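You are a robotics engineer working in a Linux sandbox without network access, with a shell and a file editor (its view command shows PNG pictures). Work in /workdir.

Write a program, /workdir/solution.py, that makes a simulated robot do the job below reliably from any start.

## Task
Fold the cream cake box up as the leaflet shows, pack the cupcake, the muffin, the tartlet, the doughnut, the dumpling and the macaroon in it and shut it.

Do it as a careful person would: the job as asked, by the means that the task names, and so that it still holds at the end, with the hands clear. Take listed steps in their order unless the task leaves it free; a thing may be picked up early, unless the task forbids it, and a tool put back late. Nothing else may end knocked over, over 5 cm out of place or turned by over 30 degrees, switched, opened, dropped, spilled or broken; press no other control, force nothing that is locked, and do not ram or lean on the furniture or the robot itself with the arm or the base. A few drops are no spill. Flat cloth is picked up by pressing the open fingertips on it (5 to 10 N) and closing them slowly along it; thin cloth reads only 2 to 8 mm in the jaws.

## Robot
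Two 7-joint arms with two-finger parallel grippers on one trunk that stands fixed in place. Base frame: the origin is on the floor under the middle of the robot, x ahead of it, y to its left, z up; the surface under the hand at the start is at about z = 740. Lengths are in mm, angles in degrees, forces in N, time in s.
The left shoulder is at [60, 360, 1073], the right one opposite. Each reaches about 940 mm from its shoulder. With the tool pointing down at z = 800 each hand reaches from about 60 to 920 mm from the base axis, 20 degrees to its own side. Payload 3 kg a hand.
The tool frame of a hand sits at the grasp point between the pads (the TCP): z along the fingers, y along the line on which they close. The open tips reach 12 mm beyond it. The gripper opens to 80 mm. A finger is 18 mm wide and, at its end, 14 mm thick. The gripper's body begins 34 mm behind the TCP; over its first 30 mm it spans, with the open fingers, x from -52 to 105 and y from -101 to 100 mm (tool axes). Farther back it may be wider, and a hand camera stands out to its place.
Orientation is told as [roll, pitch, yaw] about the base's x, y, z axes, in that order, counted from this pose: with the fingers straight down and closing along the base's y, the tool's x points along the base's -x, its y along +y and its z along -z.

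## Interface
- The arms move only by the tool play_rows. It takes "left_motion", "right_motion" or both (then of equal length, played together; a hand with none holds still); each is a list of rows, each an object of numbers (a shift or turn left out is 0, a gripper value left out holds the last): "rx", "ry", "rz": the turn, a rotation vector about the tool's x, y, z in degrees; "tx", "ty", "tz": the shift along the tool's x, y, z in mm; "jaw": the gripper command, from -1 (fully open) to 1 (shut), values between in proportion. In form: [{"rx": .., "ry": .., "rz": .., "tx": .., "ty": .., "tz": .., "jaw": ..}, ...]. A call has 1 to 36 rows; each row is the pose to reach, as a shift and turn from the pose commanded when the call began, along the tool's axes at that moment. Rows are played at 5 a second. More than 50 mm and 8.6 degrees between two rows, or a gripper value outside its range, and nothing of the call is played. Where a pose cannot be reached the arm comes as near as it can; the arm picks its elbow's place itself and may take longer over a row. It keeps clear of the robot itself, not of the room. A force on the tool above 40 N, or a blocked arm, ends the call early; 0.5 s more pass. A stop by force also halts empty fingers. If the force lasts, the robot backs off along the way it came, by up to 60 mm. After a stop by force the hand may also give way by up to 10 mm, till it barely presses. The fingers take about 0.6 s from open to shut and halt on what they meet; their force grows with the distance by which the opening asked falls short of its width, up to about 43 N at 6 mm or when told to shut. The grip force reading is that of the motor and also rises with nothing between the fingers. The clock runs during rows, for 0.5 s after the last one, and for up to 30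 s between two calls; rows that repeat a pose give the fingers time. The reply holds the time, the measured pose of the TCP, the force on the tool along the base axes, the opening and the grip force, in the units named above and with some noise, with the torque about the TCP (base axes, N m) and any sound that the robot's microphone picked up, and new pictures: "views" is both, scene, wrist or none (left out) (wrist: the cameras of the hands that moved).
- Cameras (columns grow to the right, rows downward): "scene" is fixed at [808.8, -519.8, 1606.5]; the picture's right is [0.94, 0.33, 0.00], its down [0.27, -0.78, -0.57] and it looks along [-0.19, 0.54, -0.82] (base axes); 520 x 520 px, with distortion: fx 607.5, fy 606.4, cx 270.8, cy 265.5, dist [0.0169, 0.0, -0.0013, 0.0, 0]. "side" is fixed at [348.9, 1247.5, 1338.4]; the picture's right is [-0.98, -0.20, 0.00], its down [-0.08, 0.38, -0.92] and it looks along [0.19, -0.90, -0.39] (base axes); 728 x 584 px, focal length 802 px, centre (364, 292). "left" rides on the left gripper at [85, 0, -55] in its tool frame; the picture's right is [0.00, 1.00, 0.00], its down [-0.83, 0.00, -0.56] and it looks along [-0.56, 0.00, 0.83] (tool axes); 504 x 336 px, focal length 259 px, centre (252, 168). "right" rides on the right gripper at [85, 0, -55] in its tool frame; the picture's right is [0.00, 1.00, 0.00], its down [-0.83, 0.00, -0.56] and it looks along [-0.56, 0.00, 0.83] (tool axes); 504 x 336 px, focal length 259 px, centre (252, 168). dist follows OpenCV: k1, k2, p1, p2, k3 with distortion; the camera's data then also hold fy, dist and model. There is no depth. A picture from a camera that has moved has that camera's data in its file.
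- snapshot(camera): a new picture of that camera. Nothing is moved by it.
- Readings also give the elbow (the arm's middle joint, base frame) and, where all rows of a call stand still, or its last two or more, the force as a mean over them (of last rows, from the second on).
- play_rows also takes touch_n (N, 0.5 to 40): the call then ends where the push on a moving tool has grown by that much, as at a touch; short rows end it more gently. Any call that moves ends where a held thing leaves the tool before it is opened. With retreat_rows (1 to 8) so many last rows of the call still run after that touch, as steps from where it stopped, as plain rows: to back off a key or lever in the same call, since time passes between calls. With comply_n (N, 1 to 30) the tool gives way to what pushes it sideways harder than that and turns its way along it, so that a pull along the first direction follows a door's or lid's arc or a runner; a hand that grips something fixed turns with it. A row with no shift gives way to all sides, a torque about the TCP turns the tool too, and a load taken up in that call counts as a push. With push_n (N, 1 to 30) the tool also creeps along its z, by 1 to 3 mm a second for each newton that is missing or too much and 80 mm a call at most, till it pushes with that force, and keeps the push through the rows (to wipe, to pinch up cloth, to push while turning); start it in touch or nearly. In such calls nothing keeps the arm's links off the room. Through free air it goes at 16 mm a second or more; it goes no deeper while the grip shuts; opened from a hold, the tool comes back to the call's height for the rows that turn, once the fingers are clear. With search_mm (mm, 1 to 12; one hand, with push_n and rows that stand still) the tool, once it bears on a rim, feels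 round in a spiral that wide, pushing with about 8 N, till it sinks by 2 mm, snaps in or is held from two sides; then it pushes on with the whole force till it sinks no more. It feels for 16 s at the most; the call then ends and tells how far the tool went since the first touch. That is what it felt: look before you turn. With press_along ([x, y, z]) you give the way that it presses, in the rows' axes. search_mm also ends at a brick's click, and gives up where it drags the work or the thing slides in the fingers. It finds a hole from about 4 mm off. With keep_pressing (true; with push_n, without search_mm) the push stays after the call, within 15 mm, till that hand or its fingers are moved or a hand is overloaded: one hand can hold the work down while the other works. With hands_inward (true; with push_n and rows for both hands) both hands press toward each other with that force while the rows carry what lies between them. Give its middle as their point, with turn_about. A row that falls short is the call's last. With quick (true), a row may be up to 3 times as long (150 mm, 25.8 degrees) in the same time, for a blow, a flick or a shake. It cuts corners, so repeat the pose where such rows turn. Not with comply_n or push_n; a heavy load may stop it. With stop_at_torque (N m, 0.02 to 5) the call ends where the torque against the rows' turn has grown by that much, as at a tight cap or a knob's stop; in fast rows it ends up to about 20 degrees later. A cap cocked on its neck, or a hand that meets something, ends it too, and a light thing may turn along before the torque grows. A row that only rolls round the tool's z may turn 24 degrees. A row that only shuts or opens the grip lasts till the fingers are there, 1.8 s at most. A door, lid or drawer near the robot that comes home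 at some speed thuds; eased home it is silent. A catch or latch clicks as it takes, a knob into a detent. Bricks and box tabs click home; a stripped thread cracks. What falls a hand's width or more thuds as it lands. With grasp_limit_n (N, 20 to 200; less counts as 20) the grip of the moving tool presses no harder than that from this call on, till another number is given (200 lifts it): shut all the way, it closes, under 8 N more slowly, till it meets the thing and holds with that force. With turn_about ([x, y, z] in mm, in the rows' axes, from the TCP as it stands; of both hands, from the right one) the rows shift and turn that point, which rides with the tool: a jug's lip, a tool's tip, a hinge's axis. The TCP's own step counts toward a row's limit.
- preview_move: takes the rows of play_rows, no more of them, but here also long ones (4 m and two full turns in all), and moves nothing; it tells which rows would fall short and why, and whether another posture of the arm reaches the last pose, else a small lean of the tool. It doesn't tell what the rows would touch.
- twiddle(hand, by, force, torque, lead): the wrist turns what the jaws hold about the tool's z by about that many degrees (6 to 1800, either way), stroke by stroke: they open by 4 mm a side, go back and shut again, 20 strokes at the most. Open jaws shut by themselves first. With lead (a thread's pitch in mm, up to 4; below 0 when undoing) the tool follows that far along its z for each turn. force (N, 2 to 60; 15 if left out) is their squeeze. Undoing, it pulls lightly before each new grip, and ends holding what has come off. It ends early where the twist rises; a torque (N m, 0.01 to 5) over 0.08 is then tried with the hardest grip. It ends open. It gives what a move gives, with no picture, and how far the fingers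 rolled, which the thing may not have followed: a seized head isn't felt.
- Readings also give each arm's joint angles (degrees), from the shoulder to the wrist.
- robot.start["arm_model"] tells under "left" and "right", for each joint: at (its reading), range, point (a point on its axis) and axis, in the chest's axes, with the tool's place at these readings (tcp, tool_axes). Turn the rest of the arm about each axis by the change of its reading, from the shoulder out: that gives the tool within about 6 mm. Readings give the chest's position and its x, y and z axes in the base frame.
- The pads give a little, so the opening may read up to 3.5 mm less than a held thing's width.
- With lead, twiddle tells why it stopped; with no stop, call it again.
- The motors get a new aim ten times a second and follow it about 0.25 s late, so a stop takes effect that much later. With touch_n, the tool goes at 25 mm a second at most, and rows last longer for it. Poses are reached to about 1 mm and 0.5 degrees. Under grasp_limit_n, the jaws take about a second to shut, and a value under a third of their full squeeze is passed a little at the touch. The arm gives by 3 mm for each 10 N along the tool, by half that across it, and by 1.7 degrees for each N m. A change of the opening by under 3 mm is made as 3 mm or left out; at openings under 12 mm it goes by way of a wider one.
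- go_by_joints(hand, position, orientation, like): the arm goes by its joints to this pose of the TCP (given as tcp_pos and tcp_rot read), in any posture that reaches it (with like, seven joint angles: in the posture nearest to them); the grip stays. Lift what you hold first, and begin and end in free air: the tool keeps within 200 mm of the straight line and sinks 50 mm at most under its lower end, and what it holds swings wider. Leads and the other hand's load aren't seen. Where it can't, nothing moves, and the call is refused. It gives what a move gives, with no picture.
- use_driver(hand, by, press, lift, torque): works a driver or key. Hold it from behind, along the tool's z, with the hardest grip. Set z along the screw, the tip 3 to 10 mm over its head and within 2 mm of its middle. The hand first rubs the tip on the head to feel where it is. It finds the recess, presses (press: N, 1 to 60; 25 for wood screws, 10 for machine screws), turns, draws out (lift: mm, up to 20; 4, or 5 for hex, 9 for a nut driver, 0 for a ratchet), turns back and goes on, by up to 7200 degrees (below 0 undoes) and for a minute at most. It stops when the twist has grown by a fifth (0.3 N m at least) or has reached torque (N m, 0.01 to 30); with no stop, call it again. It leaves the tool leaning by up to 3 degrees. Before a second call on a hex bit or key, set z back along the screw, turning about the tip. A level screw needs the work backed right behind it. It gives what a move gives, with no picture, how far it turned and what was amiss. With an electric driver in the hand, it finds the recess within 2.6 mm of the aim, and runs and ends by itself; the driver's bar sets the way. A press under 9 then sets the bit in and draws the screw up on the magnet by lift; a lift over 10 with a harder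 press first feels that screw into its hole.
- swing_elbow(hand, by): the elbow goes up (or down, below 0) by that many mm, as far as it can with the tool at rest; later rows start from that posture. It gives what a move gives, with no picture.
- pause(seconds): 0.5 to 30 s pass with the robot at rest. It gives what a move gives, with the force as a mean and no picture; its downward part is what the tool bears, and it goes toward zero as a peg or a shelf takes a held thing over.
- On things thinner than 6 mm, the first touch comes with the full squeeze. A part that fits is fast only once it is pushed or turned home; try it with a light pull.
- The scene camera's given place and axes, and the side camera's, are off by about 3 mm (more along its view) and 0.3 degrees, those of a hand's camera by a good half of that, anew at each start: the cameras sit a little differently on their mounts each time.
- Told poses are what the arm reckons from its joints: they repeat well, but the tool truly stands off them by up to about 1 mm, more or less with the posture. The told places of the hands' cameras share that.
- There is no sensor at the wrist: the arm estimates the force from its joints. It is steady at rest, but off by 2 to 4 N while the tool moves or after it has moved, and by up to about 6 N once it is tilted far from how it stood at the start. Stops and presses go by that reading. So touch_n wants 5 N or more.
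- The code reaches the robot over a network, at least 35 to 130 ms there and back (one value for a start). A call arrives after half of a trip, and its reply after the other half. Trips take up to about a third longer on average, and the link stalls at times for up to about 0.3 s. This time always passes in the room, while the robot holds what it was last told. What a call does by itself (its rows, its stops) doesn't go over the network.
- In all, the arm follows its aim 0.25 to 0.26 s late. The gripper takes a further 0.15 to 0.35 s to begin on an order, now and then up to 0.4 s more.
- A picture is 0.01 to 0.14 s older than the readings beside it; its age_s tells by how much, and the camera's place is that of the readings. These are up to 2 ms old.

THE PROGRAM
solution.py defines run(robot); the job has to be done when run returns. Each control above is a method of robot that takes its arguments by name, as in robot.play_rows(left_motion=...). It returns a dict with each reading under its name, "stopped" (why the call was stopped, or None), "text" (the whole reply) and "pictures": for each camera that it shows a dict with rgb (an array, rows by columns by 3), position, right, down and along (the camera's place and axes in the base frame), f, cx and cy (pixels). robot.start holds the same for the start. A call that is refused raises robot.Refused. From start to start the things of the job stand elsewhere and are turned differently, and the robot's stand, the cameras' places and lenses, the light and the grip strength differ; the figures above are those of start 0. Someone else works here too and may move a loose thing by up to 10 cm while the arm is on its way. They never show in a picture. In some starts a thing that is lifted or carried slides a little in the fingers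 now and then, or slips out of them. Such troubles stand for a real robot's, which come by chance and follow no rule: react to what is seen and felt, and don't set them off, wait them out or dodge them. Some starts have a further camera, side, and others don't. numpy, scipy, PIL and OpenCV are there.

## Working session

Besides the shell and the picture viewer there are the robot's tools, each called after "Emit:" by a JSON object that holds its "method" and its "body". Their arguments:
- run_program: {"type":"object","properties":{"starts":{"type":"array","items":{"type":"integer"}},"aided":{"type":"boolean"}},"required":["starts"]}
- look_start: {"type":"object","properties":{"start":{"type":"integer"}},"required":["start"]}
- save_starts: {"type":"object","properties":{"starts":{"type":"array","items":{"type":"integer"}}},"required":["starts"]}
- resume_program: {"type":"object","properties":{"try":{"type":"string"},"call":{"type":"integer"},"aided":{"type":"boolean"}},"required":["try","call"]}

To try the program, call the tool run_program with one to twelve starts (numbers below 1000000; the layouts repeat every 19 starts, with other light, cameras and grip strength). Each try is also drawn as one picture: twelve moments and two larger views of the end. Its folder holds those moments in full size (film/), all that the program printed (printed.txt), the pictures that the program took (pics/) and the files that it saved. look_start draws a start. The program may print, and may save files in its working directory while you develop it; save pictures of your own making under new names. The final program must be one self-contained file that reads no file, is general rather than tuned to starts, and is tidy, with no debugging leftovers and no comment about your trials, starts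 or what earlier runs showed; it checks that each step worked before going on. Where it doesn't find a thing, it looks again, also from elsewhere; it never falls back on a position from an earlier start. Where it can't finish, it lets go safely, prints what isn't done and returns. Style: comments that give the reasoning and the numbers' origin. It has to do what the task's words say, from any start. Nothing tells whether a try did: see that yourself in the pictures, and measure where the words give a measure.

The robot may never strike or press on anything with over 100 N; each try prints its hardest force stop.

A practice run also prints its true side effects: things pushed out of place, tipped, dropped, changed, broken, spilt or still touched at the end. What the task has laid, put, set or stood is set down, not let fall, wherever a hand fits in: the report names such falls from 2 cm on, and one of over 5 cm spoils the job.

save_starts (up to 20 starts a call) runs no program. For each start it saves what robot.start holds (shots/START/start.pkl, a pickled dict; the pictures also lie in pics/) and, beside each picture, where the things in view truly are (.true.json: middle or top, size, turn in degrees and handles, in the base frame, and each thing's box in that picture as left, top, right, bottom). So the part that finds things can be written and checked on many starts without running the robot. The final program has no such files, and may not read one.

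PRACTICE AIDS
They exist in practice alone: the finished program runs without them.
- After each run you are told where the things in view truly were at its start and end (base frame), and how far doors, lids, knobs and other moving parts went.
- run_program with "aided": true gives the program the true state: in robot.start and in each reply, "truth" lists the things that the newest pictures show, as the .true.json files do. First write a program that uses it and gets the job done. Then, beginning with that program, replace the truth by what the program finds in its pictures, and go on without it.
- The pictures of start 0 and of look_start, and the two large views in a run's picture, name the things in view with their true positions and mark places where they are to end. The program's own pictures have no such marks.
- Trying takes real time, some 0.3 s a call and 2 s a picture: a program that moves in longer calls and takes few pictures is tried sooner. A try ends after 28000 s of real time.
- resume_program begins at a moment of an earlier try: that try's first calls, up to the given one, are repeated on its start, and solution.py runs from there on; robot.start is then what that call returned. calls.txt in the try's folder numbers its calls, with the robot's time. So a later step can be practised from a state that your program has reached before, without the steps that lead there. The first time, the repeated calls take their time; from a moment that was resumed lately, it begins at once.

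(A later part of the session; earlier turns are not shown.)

```bash
cd /workdir && ls && ls src dev && wc -l src/*.py
```

```text
dev
pics
runs
shots
solution.py
src
start0
dev:
a.png
b.png
c.png
crop.py
dry.py
e1.py
e2.py
e3.py
e4.py
e5.py
e6.py
e7.py
exp.py
harness.py
kin.py
lib0.py
mk.py
mk.sh
mont.png
mont.py
ortho.py
over.py
prev.pkl
src_ctx4
src_diag
t.py
tile.py
top.py
x1.py
x10.py
x11.py
x12.py
x13.py
x14.py
x15.py
x16.py
x17.py
x2.py
x3.py
x4.py
x5.py
x6.py
x7.py
x8.py
x9.py

src:
a_head.py
b_box.py
c_arm.py
e_plan.py
f_fold.py
   50 src/a_head.py
   90 src/b_box.py
  228 src/c_arm.py
  153 src/e_plan.py
  208 src/f_fold.py
  729 total
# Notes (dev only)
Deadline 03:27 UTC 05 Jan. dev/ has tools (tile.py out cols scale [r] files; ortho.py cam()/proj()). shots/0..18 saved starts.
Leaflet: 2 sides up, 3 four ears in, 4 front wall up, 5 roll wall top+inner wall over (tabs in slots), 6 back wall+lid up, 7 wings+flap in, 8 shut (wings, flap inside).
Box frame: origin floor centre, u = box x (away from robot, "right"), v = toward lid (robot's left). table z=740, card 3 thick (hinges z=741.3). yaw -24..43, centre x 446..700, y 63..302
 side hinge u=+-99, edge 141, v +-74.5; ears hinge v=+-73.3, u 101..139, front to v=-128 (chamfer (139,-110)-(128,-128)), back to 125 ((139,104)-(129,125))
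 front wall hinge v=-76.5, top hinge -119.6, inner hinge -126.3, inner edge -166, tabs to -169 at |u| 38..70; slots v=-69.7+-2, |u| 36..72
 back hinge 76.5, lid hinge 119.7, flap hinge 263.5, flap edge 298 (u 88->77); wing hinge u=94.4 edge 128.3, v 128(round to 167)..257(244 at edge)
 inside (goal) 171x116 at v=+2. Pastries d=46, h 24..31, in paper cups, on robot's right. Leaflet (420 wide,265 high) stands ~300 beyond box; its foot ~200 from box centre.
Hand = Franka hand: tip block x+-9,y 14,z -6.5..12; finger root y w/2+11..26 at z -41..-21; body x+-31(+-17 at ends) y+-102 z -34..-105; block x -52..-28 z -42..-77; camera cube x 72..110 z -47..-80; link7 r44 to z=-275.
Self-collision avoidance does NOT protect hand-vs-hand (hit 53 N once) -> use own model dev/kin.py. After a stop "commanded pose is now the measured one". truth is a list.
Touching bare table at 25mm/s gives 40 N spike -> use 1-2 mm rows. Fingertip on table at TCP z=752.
Top view (dev/top.py): leaflet can be 45 mm from right side; pastries 10 mm from front tabs or beside right side (start 2); table edge 0-120 mm from left side.
When a row falls short (self-collision margin ~42 mm in my sphere model) commanded pose becomes the reached one.
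Exp: closed finger x-face pushing edge 8N + lift => slips (only 3 deg). Blank creeps under one-point hold.
Right arm reach (vertical tool) ~800 from its shoulder (60,-360): often can't reach far/back part of box -> prefer ONE-hand methods.
```

```bash
cd /workdir && cat src/a_head.py src/b_box.py src/c_arm.py
```

```text
"""Fold the cake box, pack the six pastries and shut the lid."""
import heapq
from collections import namedtuple
from functools import lru_cache
from itertools import islice, permutations, product

import cv2
import numpy as np
from scipy.spatial.transform import Rotation

HANDS = ('left', 'right')
OTHER = {'left': 'right', 'right': 'left'}
UP = np.array([0.0, 0.0, 1.0])
DOWNWARD = np.diag([-1.0, 1.0, -1.0])      # the tool's axes at roll, pitch and yaw 0
TABLE = 740.0

Pose = namedtuple('Pose', 'p R w')         # TCP, tool axes as columns, opening of the jaws


class Setback(Exception):
    """A step has gone wrong; it can be tried again after a fresh look."""


def unit(v):
    v = np.asarray(v, float)
    return v / max(np.linalg.norm(v), 1e-12)


def cos_sin(degrees):
    return np.cos(np.radians(degrees)), np.sin(np.radians(degrees))


def bearing(v):
    return np.degrees(np.arctan2(v[1], v[0]))


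def wrap(degrees):
    return (degrees + 180) % 360 - 180


def turn(axis, degrees):
    x, y, z = unit(axis)
    c, s = cos_sin(degrees)
    K = np.array([[0, -z, y], [z, 0, -x], [-y, x, 0]])
    return np.eye(3) + s * K + (1 - c) * K @ K


def shifted(pose, by):
    return pose._replace(p=pose.p + by)


# ---------------------------------------------------------------------------- the box
# Box frame: the origin is on the table under the middle of the floor, v points to the lid,
# u to the right side (away from the robot), z up. The cut is measured off the flat blank.
CARD = 2.8
Panel = namedtuple('Panel', 'parent hinge out length outline')


def make_panels():
    panels = {}

    def add(name, parent, hinge, out, length, outline):
        panels[name] = Panel(parent, np.r_[hinge, CARD / 2], np.r_[out, 0.0], length, np.array(outline, float))

    def across(half):
        return half + [(-u, v) for u, v in reversed(half)]

    add('floor', None, (0, 0), (0, 1), 0, across([(99, -76.5), (99, 76.5)]))
    add('front wall', 'floor', (0, -76.5), (0, -1), 43.1, across([(99, -119.6), (99, -76.5)]))
    add('wall top', 'front wall', (0, -119.6), (0, -1), 6.7, across([(96, -126.3), (96, -119.6)]))
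    add('inner wall', 'wall top', (0, -126.3), (0, -1), 39.7, across([(93, -166), (93, -126.3)]))
    add('back wall', 'floor', (0, 76.5), (0, 1), 43.2, across([(99, 76.5), (99, 119.7)]))
    add('lid', 'back wall', (0, 119.7), (0, 1), 143.8, across([(94.4, 119.7), (94.4, 263.5)]))
    add('lid flap', 'lid', (0, 263.5), (0, 1), 34.5, across([(88, 263.5), (77, 298)]))
    for side, s in (('left', -1), ('right', 1)):
        def mirror(outline):
            return [(s * u, v) for u, v in outline][::s]
        add(side + ' side', 'floor', (s * 99, 0), (s, 0), 42,
            mirror([(99, -74.5), (141, -74.5), (141, 74.5), (99, 74.5)]))
        add(side + ' front ear', side + ' side', (s * 120, -73.3), (0, -1), 54.7,
            mirror([(101, -73.3), (101, -128), (128, -128), (139, -110), (139, -73.3)]))
        add(side + ' back ear', side + ' side', (s * 120, 73.3), (0, 1), 51.7,
            mirror([(101, 73.3), (139, 73.3), (139, 104), (129, 125), (101, 125)]))
        add(side + ' lid wing', 'lid', (s * 94.4, 205), (s, 0), 33.9,
            mirror([(94.4, 128), (108, 132), (121, 146), (128.3, 167), (128.3, 244), (94.4, 257)]))
    return panels


PANELS = make_panels()


def along_outline(outline, spacing):
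    """Points at about that spacing round a closed outline."""
    return np.vstack([np.linspace(a, b, int(np.linalg.norm(b - a) / spacing) + 1, endpoint=False)
                      for a, b in zip(outline, np.roll(outline, -1, 0))])


class Box:
    """Where the box lies and how far each crease is folded."""

    def __init__(self, x, y, yaw, angles=None):
        self.origin = np.array([x, y, TABLE])
        self.yaw = yaw
        self.axes = turn(UP, yaw)
        self.angles = dict(angles or dict.fromkeys(PANELS, 0.0))

    def bent(self, angles):
        return Box(*self.origin[:2], self.yaw, {**self.angles, **angles})

    def point(self, u, v, z=0.0):
        return self.origin + self.axes @ [u, v, z]

    def heading(self, degrees):
        return self.axes @ [*cos_sin(degrees), 0]

    def local(self, p):
        return (p - self.origin) @ self.axes

    def frame(self, name):
        """Turn and shift that take a panel from the flat blank to the base frame."""
        panel = PANELS[name]
        if panel.parent is None:
            return self.axes, self.origin
        R, t = self.frame(panel.parent)
        fold = turn([panel.out[1], -panel.out[0], 0], self.angles[name])
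        return R @ fold, t + R @ (panel.hinge - fold @ panel.hinge)

    def crease(self, name):
        """A crease's middle, the way in which its panel points when flat, and the way in which it folds."""
        panel = PANELS[name]
        R, t = self.frame(panel.parent)
        return R @ panel.hinge + t, R @ panel.out, R[:, 2]

    def place(self, name, flat, z=CARD / 2):
        R, t = self.frame(name)
        return np.c_[flat, np.full(len(flat), z)] @ R.T + t

    def rim(self, spacing=10):
        return np.vstack([self.place(name, along_outline(panel.outline, spacing)) for name, panel in PANELS.items()])


# ---------------------------------------------------------------------------- hands and arms
TIP = 12.0             # the fingertips' end along the tool's z
HALF_FINGER = 8.75     # half a finger's width
FINGER = 14.0          # a fingertip's thickness
# The hand as boxes (x, y and z from-to in tool axes): body, plug, camera with its arm, wrist.
BODY = [(-31, 31, -45, 45, -105, -34), (-26, 26, -80, 80, -105, -34), (-20, 20, -102, 102, -110, -34),
        (-52, -28, -22, 22, -77, -42), (72, 110, -16, 16, -80, -47), (30, 75, -7, 7, -95, -65),
        (-44, 44, -44, 44, -230, -105), (-45, 0, 40, 80, -150, -105), (-12, 12, -84, -44, -126, -105)]
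# The whole arm as spheres: on the hand (x, y, z, radius), on the forearm, which bulges to one
# side (back from the wrist, sideways, radius), and two at the elbow.
HAND_BALLS = np.array([(0, y, -72, 42) for y in (-72, -25, 25, 72)] + [(90, 0, -63, 28), (0, -45, -10, 28), (0, 45, -10, 28)]
                      + [(0, 0, z, 47) for z in (-140, -175, -210, -245)])
FOREARM_BALLS = np.array([(0, -9, 52), (0, 35, 52), (0, 82, 50), (50, 95, 34), (95, 88, 32), (140, 80, 32),
                          (180, 50, 44), (220, 0, 56), (275, 0, 56), (330, 0, 56)])
RADII = np.r_[HAND_BALLS[:, 3], FOREARM_BALLS[:, 2], 62, 62]


def hand_boxes(opening, fingers=True):
    """Middles and half sizes of the boxes that make up a hand."""
    boxes = list(BODY)
    for a, b, top, end in ((0, FINGER, -7, TIP), (5, 22, -21, -7), (11, 26, -41, -21)) if fingers else ():
        a, b = a + opening / 2, b + opening / 2
        boxes += [(-9, 9, a, b, top, end), (-9, 9, -b, -a, top, end)]
    boxes = np.array(boxes, float).reshape(-1, 3, 2)
    return boxes.mean(2), np.diff(boxes)[..., 0] / 2


@lru_cache(None)
def hand_skin(opening):
    points = []
    for middle, half in zip(*hand_boxes(opening)):
        grid = np.stack(np.meshgrid(*[np.linspace(-1, 1, int(h / 9) + 2) for h in half]), -1).reshape(-1, 3)
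        points.append(middle + grid[(abs(grid) == 1).any(1)] * half)
    return np.vstack(points)


def hand_points(pose):
    return hand_skin(round(pose.w)) @ pose.R.T + pose.p


def hand_gap(pose, points, fingers=True):
    """Least distance from a hand to some points; 60 stands for anything more."""
    local = (points - pose.p) @ pose.R
    local = local[(abs(local - [30, 0, -110]) < [142, 162, 182]).all(1)]
    if not len(local):
        return 60.0
    middle, half = hand_boxes(pose.w, fingers)
    d = abs(local[:, None] - middle) - half
    return min(60.0, (np.linalg.norm(np.maximum(d, 0), axis=2) + np.minimum(d.max(2), 0)).min())


def lean_and_yaw(R):
    """An orientation as a yaw followed by a lean (a level rotation vector)."""
    axis = np.array([R[1, 2], -R[0, 2], 0])
    lean = unit(axis) * np.arctan2(np.linalg.norm(axis), -R[2, 2])
    return lean, bearing(-(Rotation.from_rotvec(-lean).as_matrix() @ R)[:, 0])


class Arm:
    """One arm's kinematics after robot.start['arm_model'], for many poses at once."""

    def __init__(self, start, hand):
        model = start['arm_model'][hand]
        axes, origin = np.array(start['chest axes']).T, np.array(start['chest position'])
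        self.at, self.range = np.radians(model['at']), np.radians(model['range'])
        self.points = np.array(model['point']) @ axes.T + origin
        self.axes = np.array([unit(axes @ a) for a in model['axis']])
        self.tool = Pose(axes @ model['tcp'] + origin, axes @ np.array(model['tool_axes']).T, 80)
        self.shoulder = self.points[0]

    def forward(self, q):
        R, t = np.tile(np.eye(3), (len(q), 1, 1)), np.zeros((len(q), 3))
        points, axes = [], []
        for i, (point, axis) in enumerate(zip(self.points, self.axes)):
            points.append(R @ point + t)
            axes.append(R @ axis)
            R = R @ Rotation.from_rotvec(np.outer(q[:, i] - self.at[i], axis)).as_matrix()
            t = points[-1] - R @ point
        return R @ self.tool.p + t, R @ self.tool.R, np.stack(points, 1), np.stack(axes, 1)

    def easy_yaw(self, p):
        """The yaw at which the last joint stands in the middle of its range."""
        return bearing(p - self.shoulder) + np.sign(self.axes[6, 2]) * np.degrees(self.range[6].mean())

    def twist(self, pose):
        return wrap(lean_and_yaw(pose.R)[1] - self.easy_yaw(pose.p))

    def yaw(self, pose):
        """A pose's yaw, counted the way round that the last joint can go."""
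        return self.easy_yaw(pose.p) + self.twist(pose)

    def carried(self, pose, p):
        """The pose taken to another place without turning the last joint."""
        return Pose(p, turn(UP, bearing(p - self.shoulder) - bearing(pose.p - self.shoulder)) @ pose.R, pose.w)

    def solve(self, poses, joints):
        """For each pose: whether it is in reach with 4 degrees to spare, and the arm's spheres there."""
        p, R = np.array([pose.p for pose in poses]), np.array([pose.R for pose in poses])
        q = np.tile(np.radians(joints), (len(p), 1))
        tcp, tool, _, _ = self.forward(q[:1])
        now = Pose(tcp[0], tool[0], 0)
        swing = np.radians(bearing((p - self.shoulder).T) - bearing(now.p - self.shoulder))
        q[:, 0] += np.sign(self.axes[0, 2]) * swing
        q[:, 6] += np.sign(self.axes[6, 2]) * (np.radians(np.array([self.yaw(x) for x in poses]) - self.yaw(now)) - swing)
        low, high = (self.range + np.radians([4, -4])).T
        low[3] = np.radians(36)            # the arm is stretched out at 27 degrees
        for _ in range(30):
            tcp, tool, points, axes = self.forward(q)
            error = np.c_[(p - tcp) / 300, Rotation.from_matrix(R @ tool.transpose(0, 2, 1)).as_rotvec()]
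            size = np.linalg.norm(error, axis=1)
            J = np.concatenate([np.cross(axes, tcp[:, None] - points) / 300, axes], 2)
            error *= np.minimum(1, 0.3 / (size + 1e-9))[:, None]
            step = J @ np.linalg.solve(J.transpose(0, 2, 1) @ J + 2e-3 * np.eye(6), error[..., None])
            q = np.clip(q + step[..., 0], low, high)
        wrist, elbow = points[:, 5], points[:, 3]
        back = axes[:, 4] * np.sign((axes[:, 4] * (elbow - wrist)).sum(1))[:, None]
        spheres = ([tcp + tool @ ball[:3] for ball in HAND_BALLS]
                   + [wrist + a * back - b * axes[:, 5] for a, b, _ in FOREARM_BALLS]
                   + [elbow + k * axes[:, 3] for k in (-50, 50)])
        return size < 0.003, np.stack(spheres, 1)

    def give(self, p, force):
        """How far past its true place the tool must be aimed to exert this force (mm per N, as felt)."""
        R = turn(UP, bearing(p - self.shoulder))
        return R @ np.array([[0.3, 0, 0.17], [0, 0.55, 0], [0.17, 0, 0.5]]) @ R.T @ force


def arm_gap(a, b):
    """Least distance between two arms' spheres; leading axes are kept."""
    d = np.linalg.norm(a[..., :, None, :] - b[..., None, :, :], axis=-1)
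    d[..., :9, :9] = np.inf                # hand against hand is left to the finer boxes
    return (d - RADII[:, None] - RADII).min((-1, -2))


def told(base, poses):
    """Poses as the robot wants them: shifts and turns from a base pose, in its axes."""
    rows, last = [], np.zeros(3)
    for pose in poses:
        spin = Rotation.from_matrix(base.R.T @ pose.R).as_rotvec(degrees=True)
        last = min((spin, spin - 360 * unit(spin)), key=lambda r: np.linalg.norm(r - last))
        values = np.r_[(pose.p - base.p) @ base.R, last, np.clip(1 - pose.w / 40, -1, 1)]
        rows.append(dict(zip(('tx', 'ty', 'tz', 'rx', 'ry', 'rz', 'jaw'), values.tolist())))
    return rows


class Motion:
    """Plays poses given in the base frame and keeps track of what is commanded."""

    def __init__(self, robot):
        self.robot = robot
        self.reply = robot.start
        self.arms = {hand: Arm(robot.start, hand) for hand in HANDS}
        self.aim = {hand: self.pose(hand) for hand in HANDS}

    def pose(self, hand):
        R = Rotation.from_euler('xyz', self.reply[hand + '_tcp_rot'], degrees=True).as_matrix() @ DOWNWARD
        return Pose(np.array(self.reply[hand + '_tcp_pos'], float), R, self.reply[hand + '_grip_width'])

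    def force(self, hand):
        return np.array(self.reply[hand + '_wrist_force'], float)

    def solve(self, hand, poses):
        return self.arms[hand].solve(poses, self.reply[hand + '_joint angles'])

    def rows(self, hand, way, step=45, start=None, degrees=7):
        """Cuts a way into rows of at most so many mm and degrees."""
        arm, rows, a = self.arms[hand], [], start or self.aim[hand]
        for b in way:
            leans = np.array([lean_and_yaw(x.R)[0] for x in (a, b)])
            yaws = np.array([arm.yaw(a), arm.yaw(b)])
            angle = np.hypot(np.degrees(np.linalg.norm(leans[1] - leans[0])), yaws[1] - yaws[0])
            n = int(np.ceil(max(np.linalg.norm(b.p - a.p) / step, angle / degrees, 1) - 1e-6))
            for k in np.arange(1, n + 1) / n:
                mix = np.array([1 - k, k])
                R = Rotation.from_rotvec(mix @ leans).as_matrix() @ turn(UP, mix @ yaws) @ DOWNWARD
                rows.append(Pose(a.p + k * (b.p - a.p), R, b.w))
            a = b
        return rows

    def braked(self, hand, rows):
        """Adds rows so that the fingertips slow down to 10 mm/s as they near the table: a blow grows with speed."""
        eased = [self.aim[hand]]
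        for pose in rows:
            while True:
                high, low = (hand_points(x)[:, 2].min() - TABLE for x in (eased[-1], pose))
                parts = (high - low) / max(2.05, (high - 6) / 2.5)
                if parts <= 1:
                    break
                eased.append(Pose(eased[-1].p + (pose.p - eased[-1].p) / (parts + 0.05), pose.R, pose.w))
            eased.append(pose)
        return eased[1:]

    def play(self, ways, step=45, **options):
        """Takes one hand or both along their ways. A stop, or a row that falls short, is a setback."""
        rows = {hand: self.braked(hand, self.rows(hand, way, step)) for hand, way in ways.items()}
        count = max(map(len, rows.values()))
        rows = {hand: poses + [poses[-1]] * (count - len(poses)) for hand, poses in rows.items()}
        for first in range(0, count, 36):
            motion = {hand + '_motion': told(self.aim[hand], poses[first:first + 36]) for hand, poses in rows.items()}
            self.aim.update({hand: poses[first:first + 36][-1] for hand, poses in rows.items()})
            self.take(self.robot.play_rows(**motion, **options), rows)

    def rehearse(self, legs):
        """Asks the robot whether its arms could make these moves, one after the other."""
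        states = [dict(self.aim)]
        for hand, way in legs:
            states += [{**states[-1], hand: pose} for pose in self.rows(hand, way, 500, states[-1][hand], 80)]
        motion = {hand + '_motion': told(self.aim[hand], [state[hand] for state in states[1:37]]) for hand in HANDS}
        try:
            return 'short' not in self.robot.preview_move(**motion)['text']
        except self.robot.Refused:
            return False

    def take(self, reply, moved=()):
        self.reply = reply
        trouble = reply['stopped'] or ('a pose was out of reach' if 'out of reach' in reply['text'] else '')
        if trouble:
            # The robot now holds the poses that it got to; an overload lets both hands go slack.
            for hand in HANDS if 'limit' in trouble else moved:
                self.aim[hand] = self.pose(hand)._replace(w=self.aim[hand].w)
            raise Setback(trouble)

    def move(self, hand, way, step=45, **options):
        self.play({hand: way}, step, **options)

    def wait(self, seconds):
        self.take(self.robot.pause(seconds=seconds))
```

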